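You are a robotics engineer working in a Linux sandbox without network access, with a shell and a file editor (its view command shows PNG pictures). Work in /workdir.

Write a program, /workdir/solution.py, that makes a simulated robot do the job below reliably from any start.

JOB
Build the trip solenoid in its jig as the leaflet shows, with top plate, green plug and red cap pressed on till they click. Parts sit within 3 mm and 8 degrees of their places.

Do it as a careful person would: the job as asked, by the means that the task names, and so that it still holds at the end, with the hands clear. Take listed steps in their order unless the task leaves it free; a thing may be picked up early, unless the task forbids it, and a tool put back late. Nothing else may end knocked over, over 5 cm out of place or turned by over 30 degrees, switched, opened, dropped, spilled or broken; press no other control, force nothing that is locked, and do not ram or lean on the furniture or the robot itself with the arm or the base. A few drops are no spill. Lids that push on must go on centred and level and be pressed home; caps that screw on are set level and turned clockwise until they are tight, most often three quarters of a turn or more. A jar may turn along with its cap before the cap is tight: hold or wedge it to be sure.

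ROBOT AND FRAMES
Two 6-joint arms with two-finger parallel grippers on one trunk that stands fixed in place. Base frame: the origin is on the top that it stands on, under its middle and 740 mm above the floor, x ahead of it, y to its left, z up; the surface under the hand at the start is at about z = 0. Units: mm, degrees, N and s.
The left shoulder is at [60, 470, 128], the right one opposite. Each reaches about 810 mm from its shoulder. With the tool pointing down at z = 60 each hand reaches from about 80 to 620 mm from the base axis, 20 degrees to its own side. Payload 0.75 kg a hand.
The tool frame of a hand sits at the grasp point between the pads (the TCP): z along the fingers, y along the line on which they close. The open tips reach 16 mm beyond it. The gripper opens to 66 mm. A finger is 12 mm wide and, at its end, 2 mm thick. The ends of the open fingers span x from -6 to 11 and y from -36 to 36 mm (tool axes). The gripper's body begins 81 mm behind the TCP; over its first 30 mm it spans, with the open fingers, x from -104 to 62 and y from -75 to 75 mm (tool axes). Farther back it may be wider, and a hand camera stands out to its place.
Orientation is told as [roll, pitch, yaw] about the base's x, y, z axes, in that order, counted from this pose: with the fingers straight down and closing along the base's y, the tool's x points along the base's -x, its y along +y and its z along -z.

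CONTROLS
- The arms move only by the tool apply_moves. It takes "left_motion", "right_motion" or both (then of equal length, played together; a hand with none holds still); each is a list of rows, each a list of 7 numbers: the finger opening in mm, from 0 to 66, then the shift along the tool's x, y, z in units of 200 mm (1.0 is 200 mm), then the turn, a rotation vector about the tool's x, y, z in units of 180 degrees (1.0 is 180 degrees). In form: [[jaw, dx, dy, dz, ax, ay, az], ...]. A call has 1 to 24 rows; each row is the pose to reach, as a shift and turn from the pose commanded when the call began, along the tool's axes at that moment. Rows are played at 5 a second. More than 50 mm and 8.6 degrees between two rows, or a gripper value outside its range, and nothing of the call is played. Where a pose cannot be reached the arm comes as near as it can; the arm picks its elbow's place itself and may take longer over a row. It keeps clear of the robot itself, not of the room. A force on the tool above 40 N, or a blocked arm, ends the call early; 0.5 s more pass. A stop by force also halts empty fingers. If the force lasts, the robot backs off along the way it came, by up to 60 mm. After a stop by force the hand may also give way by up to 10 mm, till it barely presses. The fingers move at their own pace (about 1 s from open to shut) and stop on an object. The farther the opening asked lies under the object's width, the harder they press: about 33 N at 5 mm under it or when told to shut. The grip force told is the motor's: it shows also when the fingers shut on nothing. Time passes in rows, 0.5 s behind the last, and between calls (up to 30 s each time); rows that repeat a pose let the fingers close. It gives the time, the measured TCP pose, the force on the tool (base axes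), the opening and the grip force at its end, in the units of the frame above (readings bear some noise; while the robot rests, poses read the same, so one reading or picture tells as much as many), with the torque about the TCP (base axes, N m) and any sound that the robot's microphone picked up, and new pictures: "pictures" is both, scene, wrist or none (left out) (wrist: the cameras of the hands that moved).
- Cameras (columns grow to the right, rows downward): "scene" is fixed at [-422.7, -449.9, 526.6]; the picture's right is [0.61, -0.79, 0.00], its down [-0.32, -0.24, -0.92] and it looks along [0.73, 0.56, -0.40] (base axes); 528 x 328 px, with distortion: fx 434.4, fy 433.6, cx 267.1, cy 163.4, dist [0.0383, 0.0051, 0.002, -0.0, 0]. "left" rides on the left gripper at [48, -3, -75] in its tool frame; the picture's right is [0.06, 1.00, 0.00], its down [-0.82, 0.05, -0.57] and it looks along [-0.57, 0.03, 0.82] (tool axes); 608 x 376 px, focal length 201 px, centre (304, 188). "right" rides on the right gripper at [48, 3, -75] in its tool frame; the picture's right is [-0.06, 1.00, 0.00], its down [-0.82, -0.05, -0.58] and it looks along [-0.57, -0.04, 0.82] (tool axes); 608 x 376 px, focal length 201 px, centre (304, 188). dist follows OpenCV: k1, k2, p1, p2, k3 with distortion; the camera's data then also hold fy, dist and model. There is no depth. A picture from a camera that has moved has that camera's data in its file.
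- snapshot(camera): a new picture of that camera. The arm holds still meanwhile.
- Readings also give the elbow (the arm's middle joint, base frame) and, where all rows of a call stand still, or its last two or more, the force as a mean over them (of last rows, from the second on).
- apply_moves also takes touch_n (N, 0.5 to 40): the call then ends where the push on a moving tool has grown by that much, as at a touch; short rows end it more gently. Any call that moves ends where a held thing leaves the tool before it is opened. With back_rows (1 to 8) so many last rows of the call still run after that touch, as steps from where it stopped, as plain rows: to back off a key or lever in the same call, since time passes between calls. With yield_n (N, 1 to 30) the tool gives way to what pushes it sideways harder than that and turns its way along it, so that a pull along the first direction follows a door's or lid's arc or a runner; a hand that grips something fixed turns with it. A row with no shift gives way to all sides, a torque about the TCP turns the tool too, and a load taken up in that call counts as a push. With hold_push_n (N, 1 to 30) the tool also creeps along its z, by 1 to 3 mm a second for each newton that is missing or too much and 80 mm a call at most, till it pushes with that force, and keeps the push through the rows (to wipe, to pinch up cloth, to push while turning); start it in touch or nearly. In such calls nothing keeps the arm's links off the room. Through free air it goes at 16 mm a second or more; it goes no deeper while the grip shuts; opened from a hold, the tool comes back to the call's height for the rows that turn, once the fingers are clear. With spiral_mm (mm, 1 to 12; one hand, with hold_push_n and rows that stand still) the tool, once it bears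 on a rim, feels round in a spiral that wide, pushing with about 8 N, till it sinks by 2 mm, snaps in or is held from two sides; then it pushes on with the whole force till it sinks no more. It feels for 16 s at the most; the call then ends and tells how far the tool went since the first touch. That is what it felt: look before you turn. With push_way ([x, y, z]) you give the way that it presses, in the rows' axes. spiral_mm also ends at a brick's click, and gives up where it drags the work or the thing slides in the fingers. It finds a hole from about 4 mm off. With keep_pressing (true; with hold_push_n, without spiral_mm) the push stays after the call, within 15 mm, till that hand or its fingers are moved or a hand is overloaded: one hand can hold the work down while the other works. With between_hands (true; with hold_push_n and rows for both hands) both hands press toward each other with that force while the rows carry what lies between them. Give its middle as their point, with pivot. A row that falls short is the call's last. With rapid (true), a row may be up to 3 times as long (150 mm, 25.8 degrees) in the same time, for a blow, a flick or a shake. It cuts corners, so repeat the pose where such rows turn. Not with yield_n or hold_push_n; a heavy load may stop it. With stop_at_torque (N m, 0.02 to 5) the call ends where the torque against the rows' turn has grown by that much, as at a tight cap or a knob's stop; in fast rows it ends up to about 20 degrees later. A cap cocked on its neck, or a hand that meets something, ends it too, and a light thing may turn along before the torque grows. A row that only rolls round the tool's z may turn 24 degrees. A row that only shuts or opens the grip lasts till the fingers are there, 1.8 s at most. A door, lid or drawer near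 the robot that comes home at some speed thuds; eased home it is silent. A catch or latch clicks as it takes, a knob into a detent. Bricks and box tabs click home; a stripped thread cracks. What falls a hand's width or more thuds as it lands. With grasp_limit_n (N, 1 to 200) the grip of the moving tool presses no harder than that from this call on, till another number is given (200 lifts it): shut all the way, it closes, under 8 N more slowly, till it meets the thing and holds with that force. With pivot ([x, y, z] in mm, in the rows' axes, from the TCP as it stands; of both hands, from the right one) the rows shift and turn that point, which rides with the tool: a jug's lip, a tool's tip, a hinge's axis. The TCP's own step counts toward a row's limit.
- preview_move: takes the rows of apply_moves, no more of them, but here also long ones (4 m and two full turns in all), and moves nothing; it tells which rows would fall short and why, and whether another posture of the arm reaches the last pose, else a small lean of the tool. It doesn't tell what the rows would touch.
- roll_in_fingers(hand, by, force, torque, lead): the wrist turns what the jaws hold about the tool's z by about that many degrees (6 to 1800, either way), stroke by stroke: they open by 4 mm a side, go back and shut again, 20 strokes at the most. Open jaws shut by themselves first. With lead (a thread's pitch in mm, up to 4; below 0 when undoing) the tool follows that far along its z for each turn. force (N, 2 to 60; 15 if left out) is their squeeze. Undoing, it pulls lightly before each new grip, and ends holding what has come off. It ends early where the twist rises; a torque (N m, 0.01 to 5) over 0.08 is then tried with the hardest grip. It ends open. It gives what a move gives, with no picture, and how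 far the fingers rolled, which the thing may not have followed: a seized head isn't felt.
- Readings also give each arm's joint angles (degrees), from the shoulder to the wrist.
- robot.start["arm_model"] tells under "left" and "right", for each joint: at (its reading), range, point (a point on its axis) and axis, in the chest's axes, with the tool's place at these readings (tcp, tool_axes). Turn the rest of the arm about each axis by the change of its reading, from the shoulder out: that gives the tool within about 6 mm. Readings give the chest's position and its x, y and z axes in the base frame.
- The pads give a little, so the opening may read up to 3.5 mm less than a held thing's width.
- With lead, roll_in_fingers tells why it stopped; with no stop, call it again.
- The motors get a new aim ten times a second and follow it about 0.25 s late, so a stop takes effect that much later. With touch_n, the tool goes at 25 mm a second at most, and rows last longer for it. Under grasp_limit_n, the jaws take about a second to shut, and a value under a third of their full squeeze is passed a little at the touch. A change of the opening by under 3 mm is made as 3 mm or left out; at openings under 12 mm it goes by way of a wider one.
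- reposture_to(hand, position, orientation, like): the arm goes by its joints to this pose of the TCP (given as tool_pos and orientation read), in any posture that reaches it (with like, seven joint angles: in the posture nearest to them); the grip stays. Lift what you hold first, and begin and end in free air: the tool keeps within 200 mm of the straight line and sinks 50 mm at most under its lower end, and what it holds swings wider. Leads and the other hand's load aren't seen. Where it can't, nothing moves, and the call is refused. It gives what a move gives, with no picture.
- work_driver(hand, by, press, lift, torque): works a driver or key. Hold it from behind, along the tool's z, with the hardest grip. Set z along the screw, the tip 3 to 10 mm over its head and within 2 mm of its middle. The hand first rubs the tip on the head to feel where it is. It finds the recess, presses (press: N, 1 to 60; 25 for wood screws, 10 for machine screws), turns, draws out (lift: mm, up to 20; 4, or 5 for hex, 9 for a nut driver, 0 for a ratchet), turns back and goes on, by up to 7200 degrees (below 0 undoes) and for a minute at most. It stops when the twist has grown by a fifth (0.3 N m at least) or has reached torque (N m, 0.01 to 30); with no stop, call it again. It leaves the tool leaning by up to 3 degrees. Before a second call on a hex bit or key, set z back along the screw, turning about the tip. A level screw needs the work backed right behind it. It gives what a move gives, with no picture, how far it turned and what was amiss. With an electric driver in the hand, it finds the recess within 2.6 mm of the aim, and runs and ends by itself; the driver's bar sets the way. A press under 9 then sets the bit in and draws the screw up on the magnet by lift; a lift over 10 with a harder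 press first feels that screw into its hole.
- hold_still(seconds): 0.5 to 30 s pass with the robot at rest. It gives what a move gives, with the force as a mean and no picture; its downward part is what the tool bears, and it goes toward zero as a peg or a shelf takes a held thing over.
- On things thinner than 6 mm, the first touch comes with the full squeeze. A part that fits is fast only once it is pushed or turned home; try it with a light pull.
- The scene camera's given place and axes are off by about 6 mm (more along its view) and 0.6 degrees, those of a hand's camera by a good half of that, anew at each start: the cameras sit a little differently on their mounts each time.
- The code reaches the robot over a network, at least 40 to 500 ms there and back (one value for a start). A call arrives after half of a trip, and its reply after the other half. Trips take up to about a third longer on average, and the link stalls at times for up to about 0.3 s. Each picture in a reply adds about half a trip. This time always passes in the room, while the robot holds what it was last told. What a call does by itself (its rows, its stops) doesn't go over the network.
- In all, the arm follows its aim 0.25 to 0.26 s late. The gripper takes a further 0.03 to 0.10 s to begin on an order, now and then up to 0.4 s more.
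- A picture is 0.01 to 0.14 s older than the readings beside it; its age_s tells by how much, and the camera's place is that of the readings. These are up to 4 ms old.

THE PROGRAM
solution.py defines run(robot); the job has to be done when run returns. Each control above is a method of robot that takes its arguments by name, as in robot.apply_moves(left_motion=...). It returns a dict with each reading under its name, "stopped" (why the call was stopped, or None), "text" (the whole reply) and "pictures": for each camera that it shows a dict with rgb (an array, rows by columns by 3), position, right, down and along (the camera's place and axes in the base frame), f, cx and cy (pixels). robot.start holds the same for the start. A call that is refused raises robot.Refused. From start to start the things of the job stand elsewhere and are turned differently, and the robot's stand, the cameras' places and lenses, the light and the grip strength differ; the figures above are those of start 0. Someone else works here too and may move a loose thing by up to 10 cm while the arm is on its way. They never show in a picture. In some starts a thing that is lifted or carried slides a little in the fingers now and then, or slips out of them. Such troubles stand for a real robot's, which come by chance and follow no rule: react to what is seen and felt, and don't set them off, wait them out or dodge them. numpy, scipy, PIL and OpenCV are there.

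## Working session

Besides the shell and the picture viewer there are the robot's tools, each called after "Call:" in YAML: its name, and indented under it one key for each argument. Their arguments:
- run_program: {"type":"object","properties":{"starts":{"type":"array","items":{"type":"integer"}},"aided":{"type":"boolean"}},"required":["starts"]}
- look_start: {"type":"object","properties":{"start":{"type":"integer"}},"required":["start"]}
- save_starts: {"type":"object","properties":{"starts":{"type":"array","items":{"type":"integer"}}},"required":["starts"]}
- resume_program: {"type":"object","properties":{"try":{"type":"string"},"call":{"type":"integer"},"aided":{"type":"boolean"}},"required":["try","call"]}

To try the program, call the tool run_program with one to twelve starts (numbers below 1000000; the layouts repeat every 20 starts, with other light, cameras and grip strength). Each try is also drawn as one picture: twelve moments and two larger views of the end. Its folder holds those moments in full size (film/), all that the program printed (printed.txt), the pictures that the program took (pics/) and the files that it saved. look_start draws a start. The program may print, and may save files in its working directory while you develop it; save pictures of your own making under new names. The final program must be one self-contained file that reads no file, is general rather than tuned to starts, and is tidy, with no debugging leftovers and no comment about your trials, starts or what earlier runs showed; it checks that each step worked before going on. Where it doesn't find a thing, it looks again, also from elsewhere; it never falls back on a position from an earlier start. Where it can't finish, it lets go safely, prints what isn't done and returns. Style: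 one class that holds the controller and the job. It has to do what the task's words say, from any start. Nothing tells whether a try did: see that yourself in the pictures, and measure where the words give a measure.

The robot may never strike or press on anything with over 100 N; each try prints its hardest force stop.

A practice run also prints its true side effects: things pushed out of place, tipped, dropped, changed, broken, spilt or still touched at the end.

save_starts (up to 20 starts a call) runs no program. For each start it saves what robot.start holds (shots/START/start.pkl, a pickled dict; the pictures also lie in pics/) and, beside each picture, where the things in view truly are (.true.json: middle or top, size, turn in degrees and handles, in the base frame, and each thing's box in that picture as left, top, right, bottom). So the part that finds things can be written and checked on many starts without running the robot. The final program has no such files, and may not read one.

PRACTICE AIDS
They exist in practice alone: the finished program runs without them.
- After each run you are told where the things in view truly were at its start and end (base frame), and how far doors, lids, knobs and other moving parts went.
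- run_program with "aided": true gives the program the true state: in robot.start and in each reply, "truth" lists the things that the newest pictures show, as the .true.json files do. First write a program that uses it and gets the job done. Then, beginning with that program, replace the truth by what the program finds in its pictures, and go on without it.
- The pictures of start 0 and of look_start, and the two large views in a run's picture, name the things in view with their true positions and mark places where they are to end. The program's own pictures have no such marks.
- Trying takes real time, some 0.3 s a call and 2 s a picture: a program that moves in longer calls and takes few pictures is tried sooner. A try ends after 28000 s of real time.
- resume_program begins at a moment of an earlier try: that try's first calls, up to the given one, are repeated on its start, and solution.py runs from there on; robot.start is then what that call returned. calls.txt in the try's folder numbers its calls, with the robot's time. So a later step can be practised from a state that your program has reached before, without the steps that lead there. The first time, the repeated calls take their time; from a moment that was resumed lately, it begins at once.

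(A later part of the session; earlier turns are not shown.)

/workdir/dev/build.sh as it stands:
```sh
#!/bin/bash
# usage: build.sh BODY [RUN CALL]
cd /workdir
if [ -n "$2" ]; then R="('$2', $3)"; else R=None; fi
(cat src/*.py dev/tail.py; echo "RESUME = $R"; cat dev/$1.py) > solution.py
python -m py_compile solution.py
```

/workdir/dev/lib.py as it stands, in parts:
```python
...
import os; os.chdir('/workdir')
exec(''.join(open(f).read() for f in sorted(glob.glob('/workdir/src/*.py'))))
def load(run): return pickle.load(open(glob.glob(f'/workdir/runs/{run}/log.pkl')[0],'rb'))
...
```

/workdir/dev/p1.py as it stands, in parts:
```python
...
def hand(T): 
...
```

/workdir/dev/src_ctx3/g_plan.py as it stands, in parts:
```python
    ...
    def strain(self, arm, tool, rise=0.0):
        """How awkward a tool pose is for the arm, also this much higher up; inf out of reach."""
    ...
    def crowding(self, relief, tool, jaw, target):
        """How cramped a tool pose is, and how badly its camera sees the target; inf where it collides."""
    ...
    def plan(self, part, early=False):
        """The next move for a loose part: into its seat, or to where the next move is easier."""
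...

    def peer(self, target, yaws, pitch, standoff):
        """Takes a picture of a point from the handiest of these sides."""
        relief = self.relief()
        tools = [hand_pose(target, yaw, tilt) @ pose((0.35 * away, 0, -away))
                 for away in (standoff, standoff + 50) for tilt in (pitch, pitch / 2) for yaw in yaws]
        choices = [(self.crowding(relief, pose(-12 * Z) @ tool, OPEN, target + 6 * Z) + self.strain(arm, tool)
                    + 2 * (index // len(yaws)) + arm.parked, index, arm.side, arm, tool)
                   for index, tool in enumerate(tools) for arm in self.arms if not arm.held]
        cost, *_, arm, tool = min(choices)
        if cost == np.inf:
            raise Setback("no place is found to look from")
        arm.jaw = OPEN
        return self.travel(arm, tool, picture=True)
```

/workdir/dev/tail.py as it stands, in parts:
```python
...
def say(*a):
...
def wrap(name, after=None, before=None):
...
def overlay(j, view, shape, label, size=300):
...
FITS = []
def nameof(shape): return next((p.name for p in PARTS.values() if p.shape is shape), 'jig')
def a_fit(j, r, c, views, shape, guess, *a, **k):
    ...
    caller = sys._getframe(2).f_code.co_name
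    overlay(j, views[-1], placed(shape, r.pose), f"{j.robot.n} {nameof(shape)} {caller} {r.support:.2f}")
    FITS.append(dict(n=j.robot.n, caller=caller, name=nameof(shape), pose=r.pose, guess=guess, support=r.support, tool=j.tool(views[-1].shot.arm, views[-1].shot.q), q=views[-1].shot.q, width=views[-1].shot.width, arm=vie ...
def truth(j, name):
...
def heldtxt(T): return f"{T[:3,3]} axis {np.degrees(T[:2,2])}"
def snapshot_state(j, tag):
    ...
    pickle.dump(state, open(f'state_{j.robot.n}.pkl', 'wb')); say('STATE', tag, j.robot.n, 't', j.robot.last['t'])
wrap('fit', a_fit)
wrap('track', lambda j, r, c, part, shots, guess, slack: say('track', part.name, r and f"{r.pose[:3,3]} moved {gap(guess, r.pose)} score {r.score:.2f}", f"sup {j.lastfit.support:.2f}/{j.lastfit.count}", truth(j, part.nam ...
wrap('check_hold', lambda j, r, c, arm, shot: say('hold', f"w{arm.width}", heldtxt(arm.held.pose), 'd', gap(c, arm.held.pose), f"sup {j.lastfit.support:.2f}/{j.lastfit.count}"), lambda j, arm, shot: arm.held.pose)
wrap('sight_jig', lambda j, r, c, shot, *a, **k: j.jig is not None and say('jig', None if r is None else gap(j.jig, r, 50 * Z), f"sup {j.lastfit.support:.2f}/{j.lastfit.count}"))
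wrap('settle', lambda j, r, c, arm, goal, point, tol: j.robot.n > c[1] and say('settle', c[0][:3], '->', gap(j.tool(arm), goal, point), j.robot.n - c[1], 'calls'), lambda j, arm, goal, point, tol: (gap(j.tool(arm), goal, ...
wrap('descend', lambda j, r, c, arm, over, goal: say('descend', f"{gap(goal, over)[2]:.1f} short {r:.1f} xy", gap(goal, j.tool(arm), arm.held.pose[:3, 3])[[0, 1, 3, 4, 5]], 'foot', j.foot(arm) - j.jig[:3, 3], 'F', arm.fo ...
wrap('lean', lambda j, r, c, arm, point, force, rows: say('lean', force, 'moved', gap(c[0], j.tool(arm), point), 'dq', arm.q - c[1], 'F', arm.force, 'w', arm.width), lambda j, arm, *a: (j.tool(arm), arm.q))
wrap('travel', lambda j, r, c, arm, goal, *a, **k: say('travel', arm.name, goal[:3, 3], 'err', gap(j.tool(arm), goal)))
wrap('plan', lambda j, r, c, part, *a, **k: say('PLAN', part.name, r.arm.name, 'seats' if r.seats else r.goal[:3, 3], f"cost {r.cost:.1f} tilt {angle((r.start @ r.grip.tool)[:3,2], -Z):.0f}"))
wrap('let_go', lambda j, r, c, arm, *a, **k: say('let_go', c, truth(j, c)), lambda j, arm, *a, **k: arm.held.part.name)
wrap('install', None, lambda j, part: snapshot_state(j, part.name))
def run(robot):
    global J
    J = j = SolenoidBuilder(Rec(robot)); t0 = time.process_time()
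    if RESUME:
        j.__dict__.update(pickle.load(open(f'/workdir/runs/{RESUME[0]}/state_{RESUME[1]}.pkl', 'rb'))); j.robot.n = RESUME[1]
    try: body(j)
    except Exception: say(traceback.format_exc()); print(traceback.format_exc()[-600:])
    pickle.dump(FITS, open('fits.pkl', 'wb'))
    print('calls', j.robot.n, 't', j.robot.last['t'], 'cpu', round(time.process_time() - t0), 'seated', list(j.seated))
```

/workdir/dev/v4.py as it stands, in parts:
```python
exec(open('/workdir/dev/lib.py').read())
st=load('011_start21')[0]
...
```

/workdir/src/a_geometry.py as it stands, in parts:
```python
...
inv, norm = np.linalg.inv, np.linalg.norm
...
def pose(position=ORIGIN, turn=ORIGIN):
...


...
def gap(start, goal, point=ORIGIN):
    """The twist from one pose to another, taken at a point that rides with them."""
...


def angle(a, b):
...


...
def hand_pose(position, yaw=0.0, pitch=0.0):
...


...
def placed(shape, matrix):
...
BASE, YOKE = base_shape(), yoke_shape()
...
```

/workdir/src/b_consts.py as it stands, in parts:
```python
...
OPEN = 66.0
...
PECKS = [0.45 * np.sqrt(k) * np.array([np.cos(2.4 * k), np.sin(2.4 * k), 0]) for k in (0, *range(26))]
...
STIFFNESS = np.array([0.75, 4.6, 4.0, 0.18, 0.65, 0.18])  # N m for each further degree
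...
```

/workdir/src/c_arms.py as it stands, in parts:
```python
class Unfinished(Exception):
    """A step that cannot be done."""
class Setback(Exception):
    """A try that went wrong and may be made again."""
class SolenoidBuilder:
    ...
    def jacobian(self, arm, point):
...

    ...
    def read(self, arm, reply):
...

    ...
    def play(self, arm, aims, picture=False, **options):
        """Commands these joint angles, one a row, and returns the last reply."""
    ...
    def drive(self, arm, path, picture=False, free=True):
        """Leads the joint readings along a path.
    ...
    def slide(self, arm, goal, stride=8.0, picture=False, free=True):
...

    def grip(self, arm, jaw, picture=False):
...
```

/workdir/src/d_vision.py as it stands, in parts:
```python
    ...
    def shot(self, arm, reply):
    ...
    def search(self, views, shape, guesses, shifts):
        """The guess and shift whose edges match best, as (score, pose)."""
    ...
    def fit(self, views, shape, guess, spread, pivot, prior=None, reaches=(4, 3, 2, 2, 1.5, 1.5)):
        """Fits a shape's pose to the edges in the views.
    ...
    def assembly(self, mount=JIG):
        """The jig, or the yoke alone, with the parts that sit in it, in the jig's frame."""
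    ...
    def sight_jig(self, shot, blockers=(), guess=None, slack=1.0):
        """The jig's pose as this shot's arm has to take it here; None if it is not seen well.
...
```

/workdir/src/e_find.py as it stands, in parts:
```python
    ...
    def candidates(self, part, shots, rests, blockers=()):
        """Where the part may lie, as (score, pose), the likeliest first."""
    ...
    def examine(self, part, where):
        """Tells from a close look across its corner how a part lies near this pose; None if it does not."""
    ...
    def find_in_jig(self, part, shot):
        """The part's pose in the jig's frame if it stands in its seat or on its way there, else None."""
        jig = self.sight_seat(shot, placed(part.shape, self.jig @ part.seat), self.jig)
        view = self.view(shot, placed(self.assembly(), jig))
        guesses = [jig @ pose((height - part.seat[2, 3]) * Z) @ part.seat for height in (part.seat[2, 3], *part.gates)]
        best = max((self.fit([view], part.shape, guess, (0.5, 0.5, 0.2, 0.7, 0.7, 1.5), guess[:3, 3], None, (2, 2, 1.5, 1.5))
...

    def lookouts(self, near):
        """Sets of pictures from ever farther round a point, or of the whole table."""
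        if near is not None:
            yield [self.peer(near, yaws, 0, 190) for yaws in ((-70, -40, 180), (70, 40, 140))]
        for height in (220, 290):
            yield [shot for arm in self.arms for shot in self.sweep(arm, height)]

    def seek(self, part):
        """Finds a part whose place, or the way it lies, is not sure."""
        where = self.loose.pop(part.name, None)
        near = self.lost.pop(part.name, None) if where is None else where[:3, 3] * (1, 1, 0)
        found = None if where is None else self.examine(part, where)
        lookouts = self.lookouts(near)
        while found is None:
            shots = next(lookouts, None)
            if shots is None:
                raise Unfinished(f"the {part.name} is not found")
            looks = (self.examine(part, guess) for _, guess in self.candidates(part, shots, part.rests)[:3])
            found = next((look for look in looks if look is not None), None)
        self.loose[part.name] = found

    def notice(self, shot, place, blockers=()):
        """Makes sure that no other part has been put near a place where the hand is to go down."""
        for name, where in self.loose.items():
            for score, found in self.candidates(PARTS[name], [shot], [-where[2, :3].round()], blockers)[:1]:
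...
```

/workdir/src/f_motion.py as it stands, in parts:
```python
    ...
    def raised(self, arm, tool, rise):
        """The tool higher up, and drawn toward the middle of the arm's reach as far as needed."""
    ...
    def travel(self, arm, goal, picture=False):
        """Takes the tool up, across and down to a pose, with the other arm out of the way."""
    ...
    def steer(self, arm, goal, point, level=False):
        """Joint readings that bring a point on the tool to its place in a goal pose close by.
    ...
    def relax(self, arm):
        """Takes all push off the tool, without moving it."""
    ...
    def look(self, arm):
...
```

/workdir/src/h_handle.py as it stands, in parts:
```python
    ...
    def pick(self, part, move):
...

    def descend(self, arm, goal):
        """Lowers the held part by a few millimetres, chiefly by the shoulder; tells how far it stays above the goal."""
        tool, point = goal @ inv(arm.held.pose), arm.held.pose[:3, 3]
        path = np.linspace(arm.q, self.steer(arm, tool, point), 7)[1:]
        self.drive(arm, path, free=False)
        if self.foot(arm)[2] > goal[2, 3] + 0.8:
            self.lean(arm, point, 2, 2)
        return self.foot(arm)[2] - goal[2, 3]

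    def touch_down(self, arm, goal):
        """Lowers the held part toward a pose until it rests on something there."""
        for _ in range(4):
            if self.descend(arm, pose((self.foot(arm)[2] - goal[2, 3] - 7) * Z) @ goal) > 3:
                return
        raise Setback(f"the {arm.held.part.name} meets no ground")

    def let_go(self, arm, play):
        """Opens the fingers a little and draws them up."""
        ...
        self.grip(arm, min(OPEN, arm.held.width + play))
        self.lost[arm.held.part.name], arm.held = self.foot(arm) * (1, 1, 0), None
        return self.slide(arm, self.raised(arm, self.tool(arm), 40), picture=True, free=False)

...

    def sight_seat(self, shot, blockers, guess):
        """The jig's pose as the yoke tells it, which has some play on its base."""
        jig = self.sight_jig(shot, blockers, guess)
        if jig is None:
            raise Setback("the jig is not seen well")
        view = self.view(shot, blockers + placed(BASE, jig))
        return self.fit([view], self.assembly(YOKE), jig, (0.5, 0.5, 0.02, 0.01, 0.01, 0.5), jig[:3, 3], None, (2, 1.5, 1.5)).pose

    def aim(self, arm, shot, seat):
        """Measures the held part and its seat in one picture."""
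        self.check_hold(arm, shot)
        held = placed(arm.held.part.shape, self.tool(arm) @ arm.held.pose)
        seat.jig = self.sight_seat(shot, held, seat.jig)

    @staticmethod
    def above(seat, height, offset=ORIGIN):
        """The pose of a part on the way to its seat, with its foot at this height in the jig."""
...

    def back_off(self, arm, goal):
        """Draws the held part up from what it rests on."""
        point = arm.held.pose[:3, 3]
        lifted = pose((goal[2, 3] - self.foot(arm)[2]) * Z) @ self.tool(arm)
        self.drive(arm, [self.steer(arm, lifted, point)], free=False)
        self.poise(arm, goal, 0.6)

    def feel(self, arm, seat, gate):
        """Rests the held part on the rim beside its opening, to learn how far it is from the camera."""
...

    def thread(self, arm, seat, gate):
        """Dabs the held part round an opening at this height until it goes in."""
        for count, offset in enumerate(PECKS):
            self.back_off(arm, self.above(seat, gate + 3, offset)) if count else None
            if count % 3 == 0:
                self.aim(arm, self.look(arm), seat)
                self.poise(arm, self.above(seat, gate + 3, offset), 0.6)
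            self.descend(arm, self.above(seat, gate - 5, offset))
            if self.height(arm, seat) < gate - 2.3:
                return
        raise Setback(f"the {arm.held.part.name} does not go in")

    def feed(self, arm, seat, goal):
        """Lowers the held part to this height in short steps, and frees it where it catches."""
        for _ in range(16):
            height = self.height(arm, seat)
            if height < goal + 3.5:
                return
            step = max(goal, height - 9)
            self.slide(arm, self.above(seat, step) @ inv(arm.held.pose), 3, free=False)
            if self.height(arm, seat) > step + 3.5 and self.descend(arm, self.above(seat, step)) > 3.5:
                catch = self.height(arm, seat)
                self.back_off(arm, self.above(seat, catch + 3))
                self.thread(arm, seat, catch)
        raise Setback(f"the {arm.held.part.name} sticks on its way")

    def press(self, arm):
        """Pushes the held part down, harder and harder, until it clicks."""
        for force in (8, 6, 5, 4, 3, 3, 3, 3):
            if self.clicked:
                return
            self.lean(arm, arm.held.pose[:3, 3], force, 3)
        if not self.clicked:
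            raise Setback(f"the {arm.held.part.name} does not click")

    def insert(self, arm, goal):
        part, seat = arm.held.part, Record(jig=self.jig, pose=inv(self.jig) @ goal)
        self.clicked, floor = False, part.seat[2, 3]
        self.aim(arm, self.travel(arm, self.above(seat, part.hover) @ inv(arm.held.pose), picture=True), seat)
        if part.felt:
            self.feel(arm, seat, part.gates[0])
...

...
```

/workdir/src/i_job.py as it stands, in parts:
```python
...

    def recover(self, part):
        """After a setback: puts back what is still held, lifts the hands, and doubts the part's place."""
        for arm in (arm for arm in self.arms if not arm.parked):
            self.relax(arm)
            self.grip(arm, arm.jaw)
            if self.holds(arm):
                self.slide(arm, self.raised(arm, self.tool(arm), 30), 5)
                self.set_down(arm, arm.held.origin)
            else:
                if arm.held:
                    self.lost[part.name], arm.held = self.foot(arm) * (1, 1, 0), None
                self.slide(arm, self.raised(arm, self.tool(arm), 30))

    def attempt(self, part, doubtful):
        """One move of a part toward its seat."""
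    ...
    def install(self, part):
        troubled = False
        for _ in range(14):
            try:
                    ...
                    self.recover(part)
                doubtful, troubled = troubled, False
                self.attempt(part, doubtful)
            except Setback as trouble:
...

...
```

```bash
cd /workdir && cat > dev/ed.py <<'E'
import re
def sub(p,a,b,n=1):
    p='/workdir/src/'+p+'.py' if '/' not in p else p
    s=open(p).read(); assert a in s,(p,a); open(p,'w').write(s.replace(a,b) if n==0 else s.replace(a,b,n))
def put(name,text):
    """replace method `name` (with its decorator) in src by text"""
    import glob
    for p in glob.glob('/workdir/src/*.py'):
        s=open(p).read()
        m=re.search(r'(    @staticmethod\n)?    def %s\(.*?(?=\n    @|\n    def |\n    # -|\n\ndef |\Z)'%name,s,re.S)
        if m:
            open(p,'w').write(s[:m.start()]+(text.strip('\n')+'\n' if text else '')+s[m.end()+(0 if text else 1):]); return
    raise KeyError(name)
E
python - <<'E'
import sys; sys.path.insert(0,'/workdir/dev')
from ed import *
put('descend','''
    def descend(self, arm, goal):
        """Lowers the held part by a few millimetres, chiefly by the shoulder; tells how far it stays above the goal."""
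        path = np.linspace(arm.q, self.steer(arm, goal @ inv(arm.held.pose), arm.held.pose[:3, 3]), 7)
        self.drive(arm, path[1:], free=False)
        return self.foot(arm)[2] - goal[2, 3]
''')
put('touch_down','''
    def touch_down(self, arm, goal):
        """Lowers the held part toward a pose until it rests on something there."""
        if not any(self.descend(arm, pose(-depth * Z) @ goal) > 4.5 for depth in (4.5, 7.5, 10.5, 13.5)):
            raise Setback(f"the {arm.held.part.name} meets no ground")
''')
put('thread','''
    def thread(self, arm, seat, gate):
        """Dabs the held part round an opening at this height until it goes in."""
        if self.height(arm, seat) < gate - 2.3:
            return
        for count, offset in enumerate(PECKS):
            over = gate + 3
            self.back_off(arm, self.above(seat, over, offset))
            if count % 3 == 0:
                self.aim(arm, self.look(arm), seat)
                self.poise(arm, self.above(seat, over, offset), 0.6)
            for depth in (5, 8):
                self.descend(arm, self.above(seat, gate - depth, offset))
                if self.height(arm, seat) < gate - 2.3:
                    return
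                if self.height(arm, seat) > gate - 0.8:
                    break
        raise Setback(f"the {arm.held.part.name} does not go in")
''')
put('back_off','''
    def back_off(self, arm, goal):
        """Draws the held part up from what it rests on, then brings it to a pose."""
        rise = goal[2, 3] - self.foot(arm)[2]
        if rise > 1.5:
            self.drive(arm, [self.steer(arm, pose(rise * Z) @ self.tool(arm), arm.held.pose[:3, 3])], free=False)
        self.poise(arm, goal, 0.6)
''')
put('feed','''
    def feed(self, arm, seat, goal):
        """Lowers the held part to this height in short steps, and frees it where it catches."""
        for _ in range(16):
            height = self.height(arm, seat)
            if height < goal + 3.5:
                return
            step = max(goal, height - 9)
            self.slide(arm, self.above(seat, step) @ inv(arm.held.pose), 3, free=False)
            if self.height(arm, seat) > step + 3.5 and self.descend(arm, self.above(seat, step - 2)) > 5:
                self.thread(arm, seat, self.height(arm, seat))
        raise Setback(f"the {arm.held.part.name} sticks on its way")
''')
put('lean','''
    def lean(self, arm, rest, point, force):
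        """Pushes down this hard at a point that rides with the tool and is blocked at these joint readings."""
        lead = np.degrees(self.jacobian(arm, point)[2]) / 1000 * -force / STIFFNESS
        aim = rest + arm.sag + lead + np.clip(lead, -arm.friction, arm.friction)
        self.play(arm, [*np.linspace(arm.aim, aim, 4)[1:], aim, aim])
''')
put('press','''
    def press(self, arm):
        """Pushes the held part down, harder and harder, until it clicks."""
        rest, forces = arm.q, iter(range(10, 38, 3))
        while not self.clicked:
            force = next(forces, None)
            if force is None:
                raise Setback(f"the {arm.held.part.name} does not click")
            self.lean(arm, rest, arm.held.pose[:3, 3], force)
''')
put('sight_seat','''
    def sight_seat(self, shot, blockers, guess):
        """The jig's pose as told by the yoke, which has some play on its base; None if it is not seen well."""
        jig = self.sight_jig(shot, blockers, guess)
        if jig is None:
            return None
        view, spread = self.view(shot, blockers + placed(BASE, jig)), (0.5, 0.5, 0.02, 0.01, 0.01, 0.5)
        return self.fit([view], self.assembly(YOKE), jig, spread, jig[:3, 3], reaches=(2, 1.5, 1.5)).pose
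''')
put('aim','''
    def aim(self, arm, shot, seat):
        """Measures the held part and its seat in one picture; tells whether the seat was seen."""
        self.check_hold(arm, shot)
        jig = self.sight_seat(shot, placed(arm.held.part.shape, self.tool(arm) @ arm.held.pose), seat.jig)
        seat.jig = seat.jig if jig is None else jig
        return jig is not None
''')
sub('h_handle','''        self.aim(arm, self.travel(arm, self.above(seat, part.hover) @ inv(arm.held.pose), picture=True), seat)
''','''        if not self.aim(arm, self.travel(arm, self.above(seat, part.hover) @ inv(arm.held.pose), picture=True), seat):
            raise Setback("the jig is not seen well")
''')
sub('h_handle','''        self.lost[arm.held.part.name], arm.held = self.foot(arm) * (1, 1, 0), None
''','''        self.disown(arm)
''')
sub('h_handle','''    def let_go(''','''    def disown(self, arm):
        """Notes where the part was when it left the hand."""
        self.lost[arm.held.part.name], arm.held = self.tool(arm) @ arm.held.pose, None

    def let_go(''')
sub('e_find','''        view = self.view(shot, placed(self.assembly(), jig))
''','''        if jig is None:
            return None
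        view = self.view(shot, placed(self.assembly(), jig))
''')
put('lookouts','''
    def lookouts(self, near):
        """Sets of pictures: round a point, then of the whole table."""
        if near is not None:
            yield [self.peer(near * (1, 1, 0), yaws, 0, 190) for yaws in ((-70, -40, -130), (70, 40, 130))]
        for height in (220, 290):
            yield [shot for arm in self.arms for shot in self.sweep(arm, height)]
''')
put('seek','''
    def seek(self, part):
        """Finds a part whose place, or the way it lies, is not sure."""
        last = self.lost.get(part.name)
        if last is not None and norm(last[:2, 3] - self.jig[:2, 3]) < 45:
            if self.inspect(part, self.peer((self.jig @ part.seat)[:3, 3], (0, -30, 30), 0, 90)):
                return
        found = None if last is None or last[2, 3] > 30 else self.examine(part, last)
        lookouts = self.lookouts(None if last is None else last[:3, 3])
        while found is None:
            shots = next(lookouts, None)
            if shots is None:
                raise Unfinished(f"the {part.name} is not found")
            looks = (self.examine(part, guess) for _, guess in self.candidates(part, shots, part.rests)[:3])
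            found = next((look for look in looks if look is not None), None)
        self.loose[part.name] = found
''')
put('peer','''
    def peer(self, target, yaws, pitch, standoff):
        """Takes a picture of a point, from one of these sides if that is handy."""
        relief, choices = self.relief(), []
        sides = [(0, yaw) for yaw in yaws] + [(6, yaw) for yaw in range(0, 360, 30)]
        for (extra, yaw), tilt, back in itertools.product(sides, (0, 12, 25), (0, 40, 90)):
            tool = hand_pose(target, yaw, pitch + tilt) @ pose((0.55 * (standoff + back), 0, -standoff - back))
            extra += tilt / 8 + back / 25 + self.crowding(relief, pose(-15 * Z) @ tool, OPEN, target + 9 * Z)
            choices += [(extra + self.strain(arm, tool, 20) + arm.parked, arm, tool) for arm in self.arms if not arm.held]
        cost, arm, tool = min(choices, key=lambda choice: choice[0])
        if cost == np.inf:
            raise Setback("no place is found to look from")
        arm.jaw = OPEN
        return self.travel(arm, tool, picture=True)
''')
put('recover','''
    def recover(self, part):
        """After a setback: puts back what is still held, lifts the hand, and doubts the part's place."""
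        for arm in (arm for arm in self.arms if not arm.parked):
            self.relax(arm)
            self.grip(arm, arm.jaw)
            if arm.held and not self.holds(arm):
                self.disown(arm)
            self.slide(arm, self.raised(arm, self.tool(arm), 30), 5, free=False)
            if arm.held:
                self.set_down(arm, arm.held.origin)
        if part.name in self.loose:
            self.lost[part.name] = self.loose.pop(part.name)
''')
put('attempt','''
    def attempt(self, part):
        """One move of a part toward its seat."""
        if part.name in self.loose and self.loose[part.name][2, 2] < 0.9:
            self.lost[part.name] = self.loose.pop(part.name)
        if part.name not in self.loose:
            self.seek(part)
        if part.name not in self.seated:
            move = self.plan(part)
            self.pick(part, move)
            (self.insert if move.seats else self.set_down)(move.arm, move.goal)
''')
sub('i_job','''                doubtful, troubled = troubled, False
                self.attempt(part, doubtful)''','''                troubled = False
                self.attempt(part)''')
s=open('/workdir/dev/tail.py').read()
a=s.index("wrap('fit', a_fit)"); b=s.index("def run(robot)")
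s=s[:a]+'''wrap('fit', a_fit)
DATA = []
def keep(j, kind, shot, **k):
    a = shot.arm
    DATA.append(dict(kind=kind, n=shot.n, arm=a.name, q=shot.q, width=shot.width, focal=shot.focal, centre=shot.centre, mount=a.mount, offsets=a.offsets, links=a.links, shoulder=a.shoulder,
                     jig=j.jig, leaflet=j.leaflet, loose=dict(j.loose), seated=dict(j.seated), truth={n: t for n, (m, t) in j.robot.truth.items() if m == shot.n}, **k))
def a_shot(j, r, c, *a, **k): r.n = j.robot.n
wrap('shot', a_shot)
def a_track(j, r, c, part, shot, guess, slack):
    if slack != 7:
        keep(j, 'track', shot, name=part.name, guess=guess, slack=slack, pose=r.pose, score=r.score)
        say('track', part.name, f"{r.pose[:3,3]} moved {gap(guess, r.pose)[[0,1,2,5]]} score {r.score:.2f} sup {r.support:.2f}/{r.count}", truth(j, part.name))
    else: EX.append((r.score, r.pose, shot))
EX = []
def a_examine(j, r, c, part, where):
    if EX:
        EX.sort(key=lambda e: -e[0]); keep(j, 'examine', EX[0][2], name=part.name, guess=where, pose=r)
        overlay(j, j.view(EX[0][2]), placed(part.shape, EX[0][1]), f"{j.robot.n} {part.name} examine {EX[0][0]:.2f}")
    say('EXAMINE', part.name, where[:3, 3], '->', None if r is None else f"{r[:3,3]} up {r[:3,2]}", [(round(s, 2), round(angle(p[:3, 2], EX[0][1][:3, 2]))) for s, p, _ in EX[:7]], truth(j, part.name)); EX.clear()
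wrap('track', a_track); wrap('examine', a_examine)
def a_hold(j, r, c, arm, shot):
    keep(j, 'hold', shot, name=arm.held.part.name, guess=c, pose=arm.held.pose, taken=arm.held.taken)
    say('hold', f"w{arm.width}", heldtxt(arm.held.pose), 'd', gap(c, arm.held.pose)[[0, 1, 2, 4, 5]], f"sup {j.lastfit.support:.2f}/{j.lastfit.count}", truth(j, arm.held.part.name))
wrap('check_hold', a_hold, lambda j, arm, shot: arm.held.pose)
wrap('sight_jig', lambda j, r, c, shot, *a, **k: j.jig is not None and setattr(j, 'sj', (r, f"sup {j.lastfit.support:.2f}/{j.lastfit.count}")))
wrap('sight_seat', lambda j, r, c, shot, *a, **k: say('jig', None if r is None else f"{gap(j.jig, r, 50 * Z)} yoke {gap(j.sj[0], r)[[0, 1, 5]]} {j.lastfit.support:.2f}", j.sj[1]))
def a_injig(j, r, c, part, shot):
    keep(j, 'injig', shot, name=part.name, pose=r)
    say('INJIG', part.name, None if r is None else gap(part.seat, r), [round(f['support'], 2) for f in FITS[-1 - len(part.gates):]], truth(j, part.name))
wrap('find_in_jig', a_injig)
wrap('candidates', lambda j, r, c, part, shots, rests, *a: (len(shots) > 1 or (r and norm(r[0][1][:2, 3] - j.loose.get(part.name, r[0][1])[:2, 3]) > 30)) and say('cand', part.name, [(round(s, 2), p[:3, 3].round().tolist()) for s, p in r[:4]]))
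wrap('settle', lambda j, r, c, arm, goal, point, tol: j.robot.n > c[1] and say('settle', c[0][:3], '->', gap(j.tool(arm), goal, point), j.robot.n - c[1], 'calls'), lambda j, arm, goal, point, tol: (gap(j.tool(arm), goal, point), j.robot.n))
wrap('descend', lambda j, r, c, arm, goal: say('descend', f"{c:.1f} to {goal[2,3]:.1f} short {r:.1f} xy", gap(goal, j.tool(arm) @ arm.held.pose)[[0, 1, 3, 4, 5]], 'F', arm.force), lambda j, arm, goal: j.foot(arm)[2])
wrap('feel', lambda j, r, c, arm, seat, gate: say('FEEL', arm.held.part.name, gap(c, arm.held.pose)[:3]), lambda j, arm, *a: arm.held.pose)
wrap('thread', lambda j, r, c, arm, seat, gate: say('THREAD', arm.held.part.name, f"{gate:.0f} at {j.height(arm, seat):.1f} calls", j.robot.n - c), lambda j, arm, *a: j.robot.n)
wrap('feed', lambda j, r, c, arm, seat, goal: j.robot.n > c and say('feed', f"{goal:.0f} at {j.height(arm, seat):.1f} calls", j.robot.n - c, gap(j.above(seat, goal), j.tool(arm) @ arm.held.pose)[[0, 1, 3, 4, 5]], 'F', arm.force), lambda j, arm, *a: j.robot.n)
wrap('lean', lambda j, r, c, arm, rest, point, force: say('lean', force, 'moved', gap(c, j.tool(arm), point)[:3], 'F', arm.force, 'w', arm.width), lambda j, arm, *a: j.tool(arm))
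wrap('travel', lambda j, r, c, arm, goal, *a, **k: say('travel', arm.name, goal[:3, 3], 'err', gap(j.tool(arm), goal)[:3]))
wrap('plan', lambda j, r, c, part, *a, **k: say('PLAN', part.name, r.arm.name, 'seats' if r.seats else r.goal[:3, 3], f"cost {r.cost:.1f} tilt {angle((r.start @ r.grip.tool)[:3,2], -Z):.0f}"))
wrap('let_go', lambda j, r, c, arm, *a, **k: say('let_go', c, truth(j, c)), lambda j, arm, *a, **k: arm.held.part.name)
wrap('install', None, lambda j, part: snapshot_state(j, part.name))
wrap('attempt'); wrap('recover')
MOVES = []
wrap('play', lambda j, r, c, arm, aims, *a, **k: MOVES.append((j.robot.n, arm.name, c[0], c[1], np.array(aims), arm.q, arm.force, arm.sag, arm.friction, [f.name for f in traceback.extract_stack()[-12:] if f.name not in ('g', '<lambda>', '<genexpr>')])), lambda j, arm, *a, **k: (arm.q, arm.aim))
'''+s[b:].replace("pickle.dump(FITS, open('fits.pkl', 'wb'))","pickle.dump((DATA, MOVES), open('data.pkl', 'wb'))")
s=s.replace("    overlay(j, views[-1], placed(shape, r.pose), f\"{j.robot.n} {nameof(shape)} {caller} {r.support:.2f}\")","    if caller != 'sight_seat' and sys._getframe(4).f_code.co_name not in ('examine', '<listcomp>'): overlay(j, views[-1], placed(shape, r.pose), f\"{j.robot.n} {nameof(shape)} {caller} {r.support:.2f}\")")
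open('/workdir/dev/tail.py','w').write(s)
E
cat > dev/body1.py <<'E'
def body(j):
    j.build()
E
dev/build.sh body1 && python -m pyflakes src/*.py 2>/dev/null | head -0; cat src/*.py > /tmp/all.py; python -m pyflakes /tmp/all.py
```

```text
python3.13: No module named pyflakes
```

Call:
run_program:
  starts: [0,6,18]
  aided: true

```text
start 0: the program ran to its end; ended at 815 s after 359 calls; force stops 0; side effects: none; picture: runs/020_start0/film.png
truly, at the start (base frame, mm): iron core middle [272.0, 44.0, 16.0], turned -66.0 degrees; return spring middle [360.0, -120.0, 8.0], turned -20.0 degrees; solenoid coil middle [215.0, 229.0, 24.0], turned 73.0 degrees; solenoid plunger middle [143.0, -105.0, 24.0], turned 98.0 degrees; top plate middle [342.0, -270.0, 8.0], turned 27.0 degrees; terminal plug middle [338.0, -73.0, 7.0], turned -34.0 degrees; striker cap middle [209.0, -145.0, 9.0], turned 147.0 degrees; solenoid yoke middle [342.0, 50.0, 41.0], turned -90.0 degrees; leaflet middle [604.0, 113.0, 133.0], turned -105.0 degrees
truly, at the end (base frame, mm): solenoid coil middle [340.0, 49.0, 40.0], turned -89.0 degrees; top plate middle [350.0, 50.0, 73.0], turned 89.0 degrees; terminal plug middle [318.0, 49.0, 43.0], turned -89.0 degrees; striker cap middle [349.0, 49.0, 99.0], turned 161.0 degrees; solenoid yoke middle [341.0, 50.0, 41.0], turned -90.0 degrees
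spring: the spring is not where it was; trying again
calls 359 t 814.9 cpu 30 seated ['core', 'spring', 'coil', 'plunger', 'plate', 'plug', 'cap']

start 6: the program ran to its end; ended at 1118 s after 510 calls; force stops 0; side effects: none; picture: runs/020_start6/film.png
truly, at the start (base frame, mm): iron core middle [348.0, -21.0, 16.0], turned 105.0 degrees; return spring middle [146.0, 73.0, 8.0], turned -129.0 degrees; solenoid coil middle [201.0, 176.0, 24.0], turned 112.0 degrees; solenoid plunger middle [313.0, 231.0, 24.0], turned -156.0 degrees; top plate middle [216.0, -147.0, 8.0], turned 154.0 degrees; terminal plug middle [253.0, -62.0, 7.0], turned 168.0 degrees; striker cap middle [200.0, -10.0, 9.0], turned -29.0 degrees; solenoid yoke middle [292.0, 50.0, 41.0], turned -90.0 degrees; leaflet middle [550.0, -17.0, 133.0], turned -90.0 degrees
truly, at the end (base frame, mm): solenoid coil middle [289.0, 49.0, 40.0], turned -90.0 degrees; top plate middle [300.0, 50.0, 73.0], turned 90.0 degrees; terminal plug middle [268.0, 49.0, 43.0], turned -91.0 degrees; striker cap middle [299.0, 49.0, 99.0], turned -28.0 degrees; solenoid yoke middle [291.0, 50.0, 41.0], turned -90.0 degrees
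plug: the plug does not go in; trying again
calls 510 t 1117.6 cpu 33 seated ['core', 'spring', 'coil', 'plunger', 'plate', 'plug', 'cap']

start 18: the program ran to its end; ended at 899 s after 411 calls; force stops 11, the hardest at 40 N; side effects: sol yoke tipped; sol yoke was pushed out of place; sol plug is still touched; picture: runs/020_start18/film.png
truly, at the start (base frame, mm): iron core middle [238.0, -14.0, 16.0], turned 37.0 degrees; return spring middle [328.0, 173.0, 8.0], turned -121.0 degrees; solenoid coil middle [266.0, 147.0, 24.0], turned 121.0 degrees; solenoid plunger middle [285.0, -135.0, 24.0], turned 27.0 degrees; top plate middle [397.0, -65.0, 8.0], turned -32.0 degrees; terminal plug middle [189.0, 98.0, 7.0], turned 60.0 degrees; striker cap middle [280.0, -75.0, 9.0], turned 97.0 degrees; solenoid yoke middle [342.0, 50.0, 41.0], turned -90.0 degrees; leaflet middle [588.0, 15.0, 133.0], turned -82.0 degrees
truly, at the end (base frame, mm): solenoid coil middle [234.0, -405.0, 198.0], turned -91.0 degrees; solenoid plunger middle [270.0, -405.0, 208.0], turned 74.0 degrees; top plate middle [267.0, -406.0, 206.0], turned 89.0 degrees; terminal plug middle [226.0, -405.0, 218.0], turned 89.0 degrees; striker cap middle [280.0, -75.0, 9.0], turned 97.0 degrees; solenoid yoke middle [235.0, -405.0, 196.0], turned -91.0 degrees
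e plunger is not held as it seems; trying again
plate: the plate has been moved; trying again
plug: the right arm was stopped: stopped in row 8 (right hand): the force on the tool passed its limit at 40 N (the readings are from after the stop); the commanded pose is now the measured one; trying again
plug: the right arm was stopped: stopped in row 3 (right hand): the force on the tool passed its limit at 40 N (the readings are from after the stop); the commanded pose is now the measured one; trying again
plug: the right arm was stopped: stopped in row 4 (right hand): the force on the tool passed its limit at 40 N (the readings are from after the stop); the commanded pose is now the measured one; trying again
plug: the right arm was stopped: stopped in row 9 (right hand): the force on the tool passed its limit at 40 N (the readings are from after the stop); the commanded pose is now the measured one; trying again
plug: the right arm was stopped: stopped in row 3 (right hand): the force on the tool passed its limit at 40 N (the readings are from after the stop); the commanded pose is now the measured one; trying again
plug: the right arm was stopped: stopped in row 3 (right hand): the force on the tool passed its limit at 40 N (the readings are from after the stop); the commanded pose is now the measured one; trying again
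plug: the right arm was stopped: stopped in row 7 (right hand): the force on the tool passed its limit at 40 N (the readings are from after the stop); the commanded pose is now the measured one; trying again
plug: the right arm was stopped: stopped in row 3 (right hand): the force on the tool passed its limit at 40 N (the readings are from after the stop); the commanded pose is now the measured one; trying again
plug: the right arm was stopped: stopped in row 9 (right hand): the force on the tool passed its limit at 40 N (the readings are from after the stop); the commanded pose is now the measured one; trying again
plug: the right arm was stopped: stopped in row 3 (right hand): the force on the tool passed its limit at 40 N (the readings are from after the stop); the commanded pose is now the measured one; trying again
plug: the right arm was stopped: stopped in row 8 (right hand): the force on the tool passed its limit at 40 N (the readings are from after the stop); the commanded pose is now the measured one; trying again
Not done: the plug could not be put in
calls 411 t 899.2 cpu 32 seated ['core', 'spring', 'coil', 'plunger', 'plate']
```

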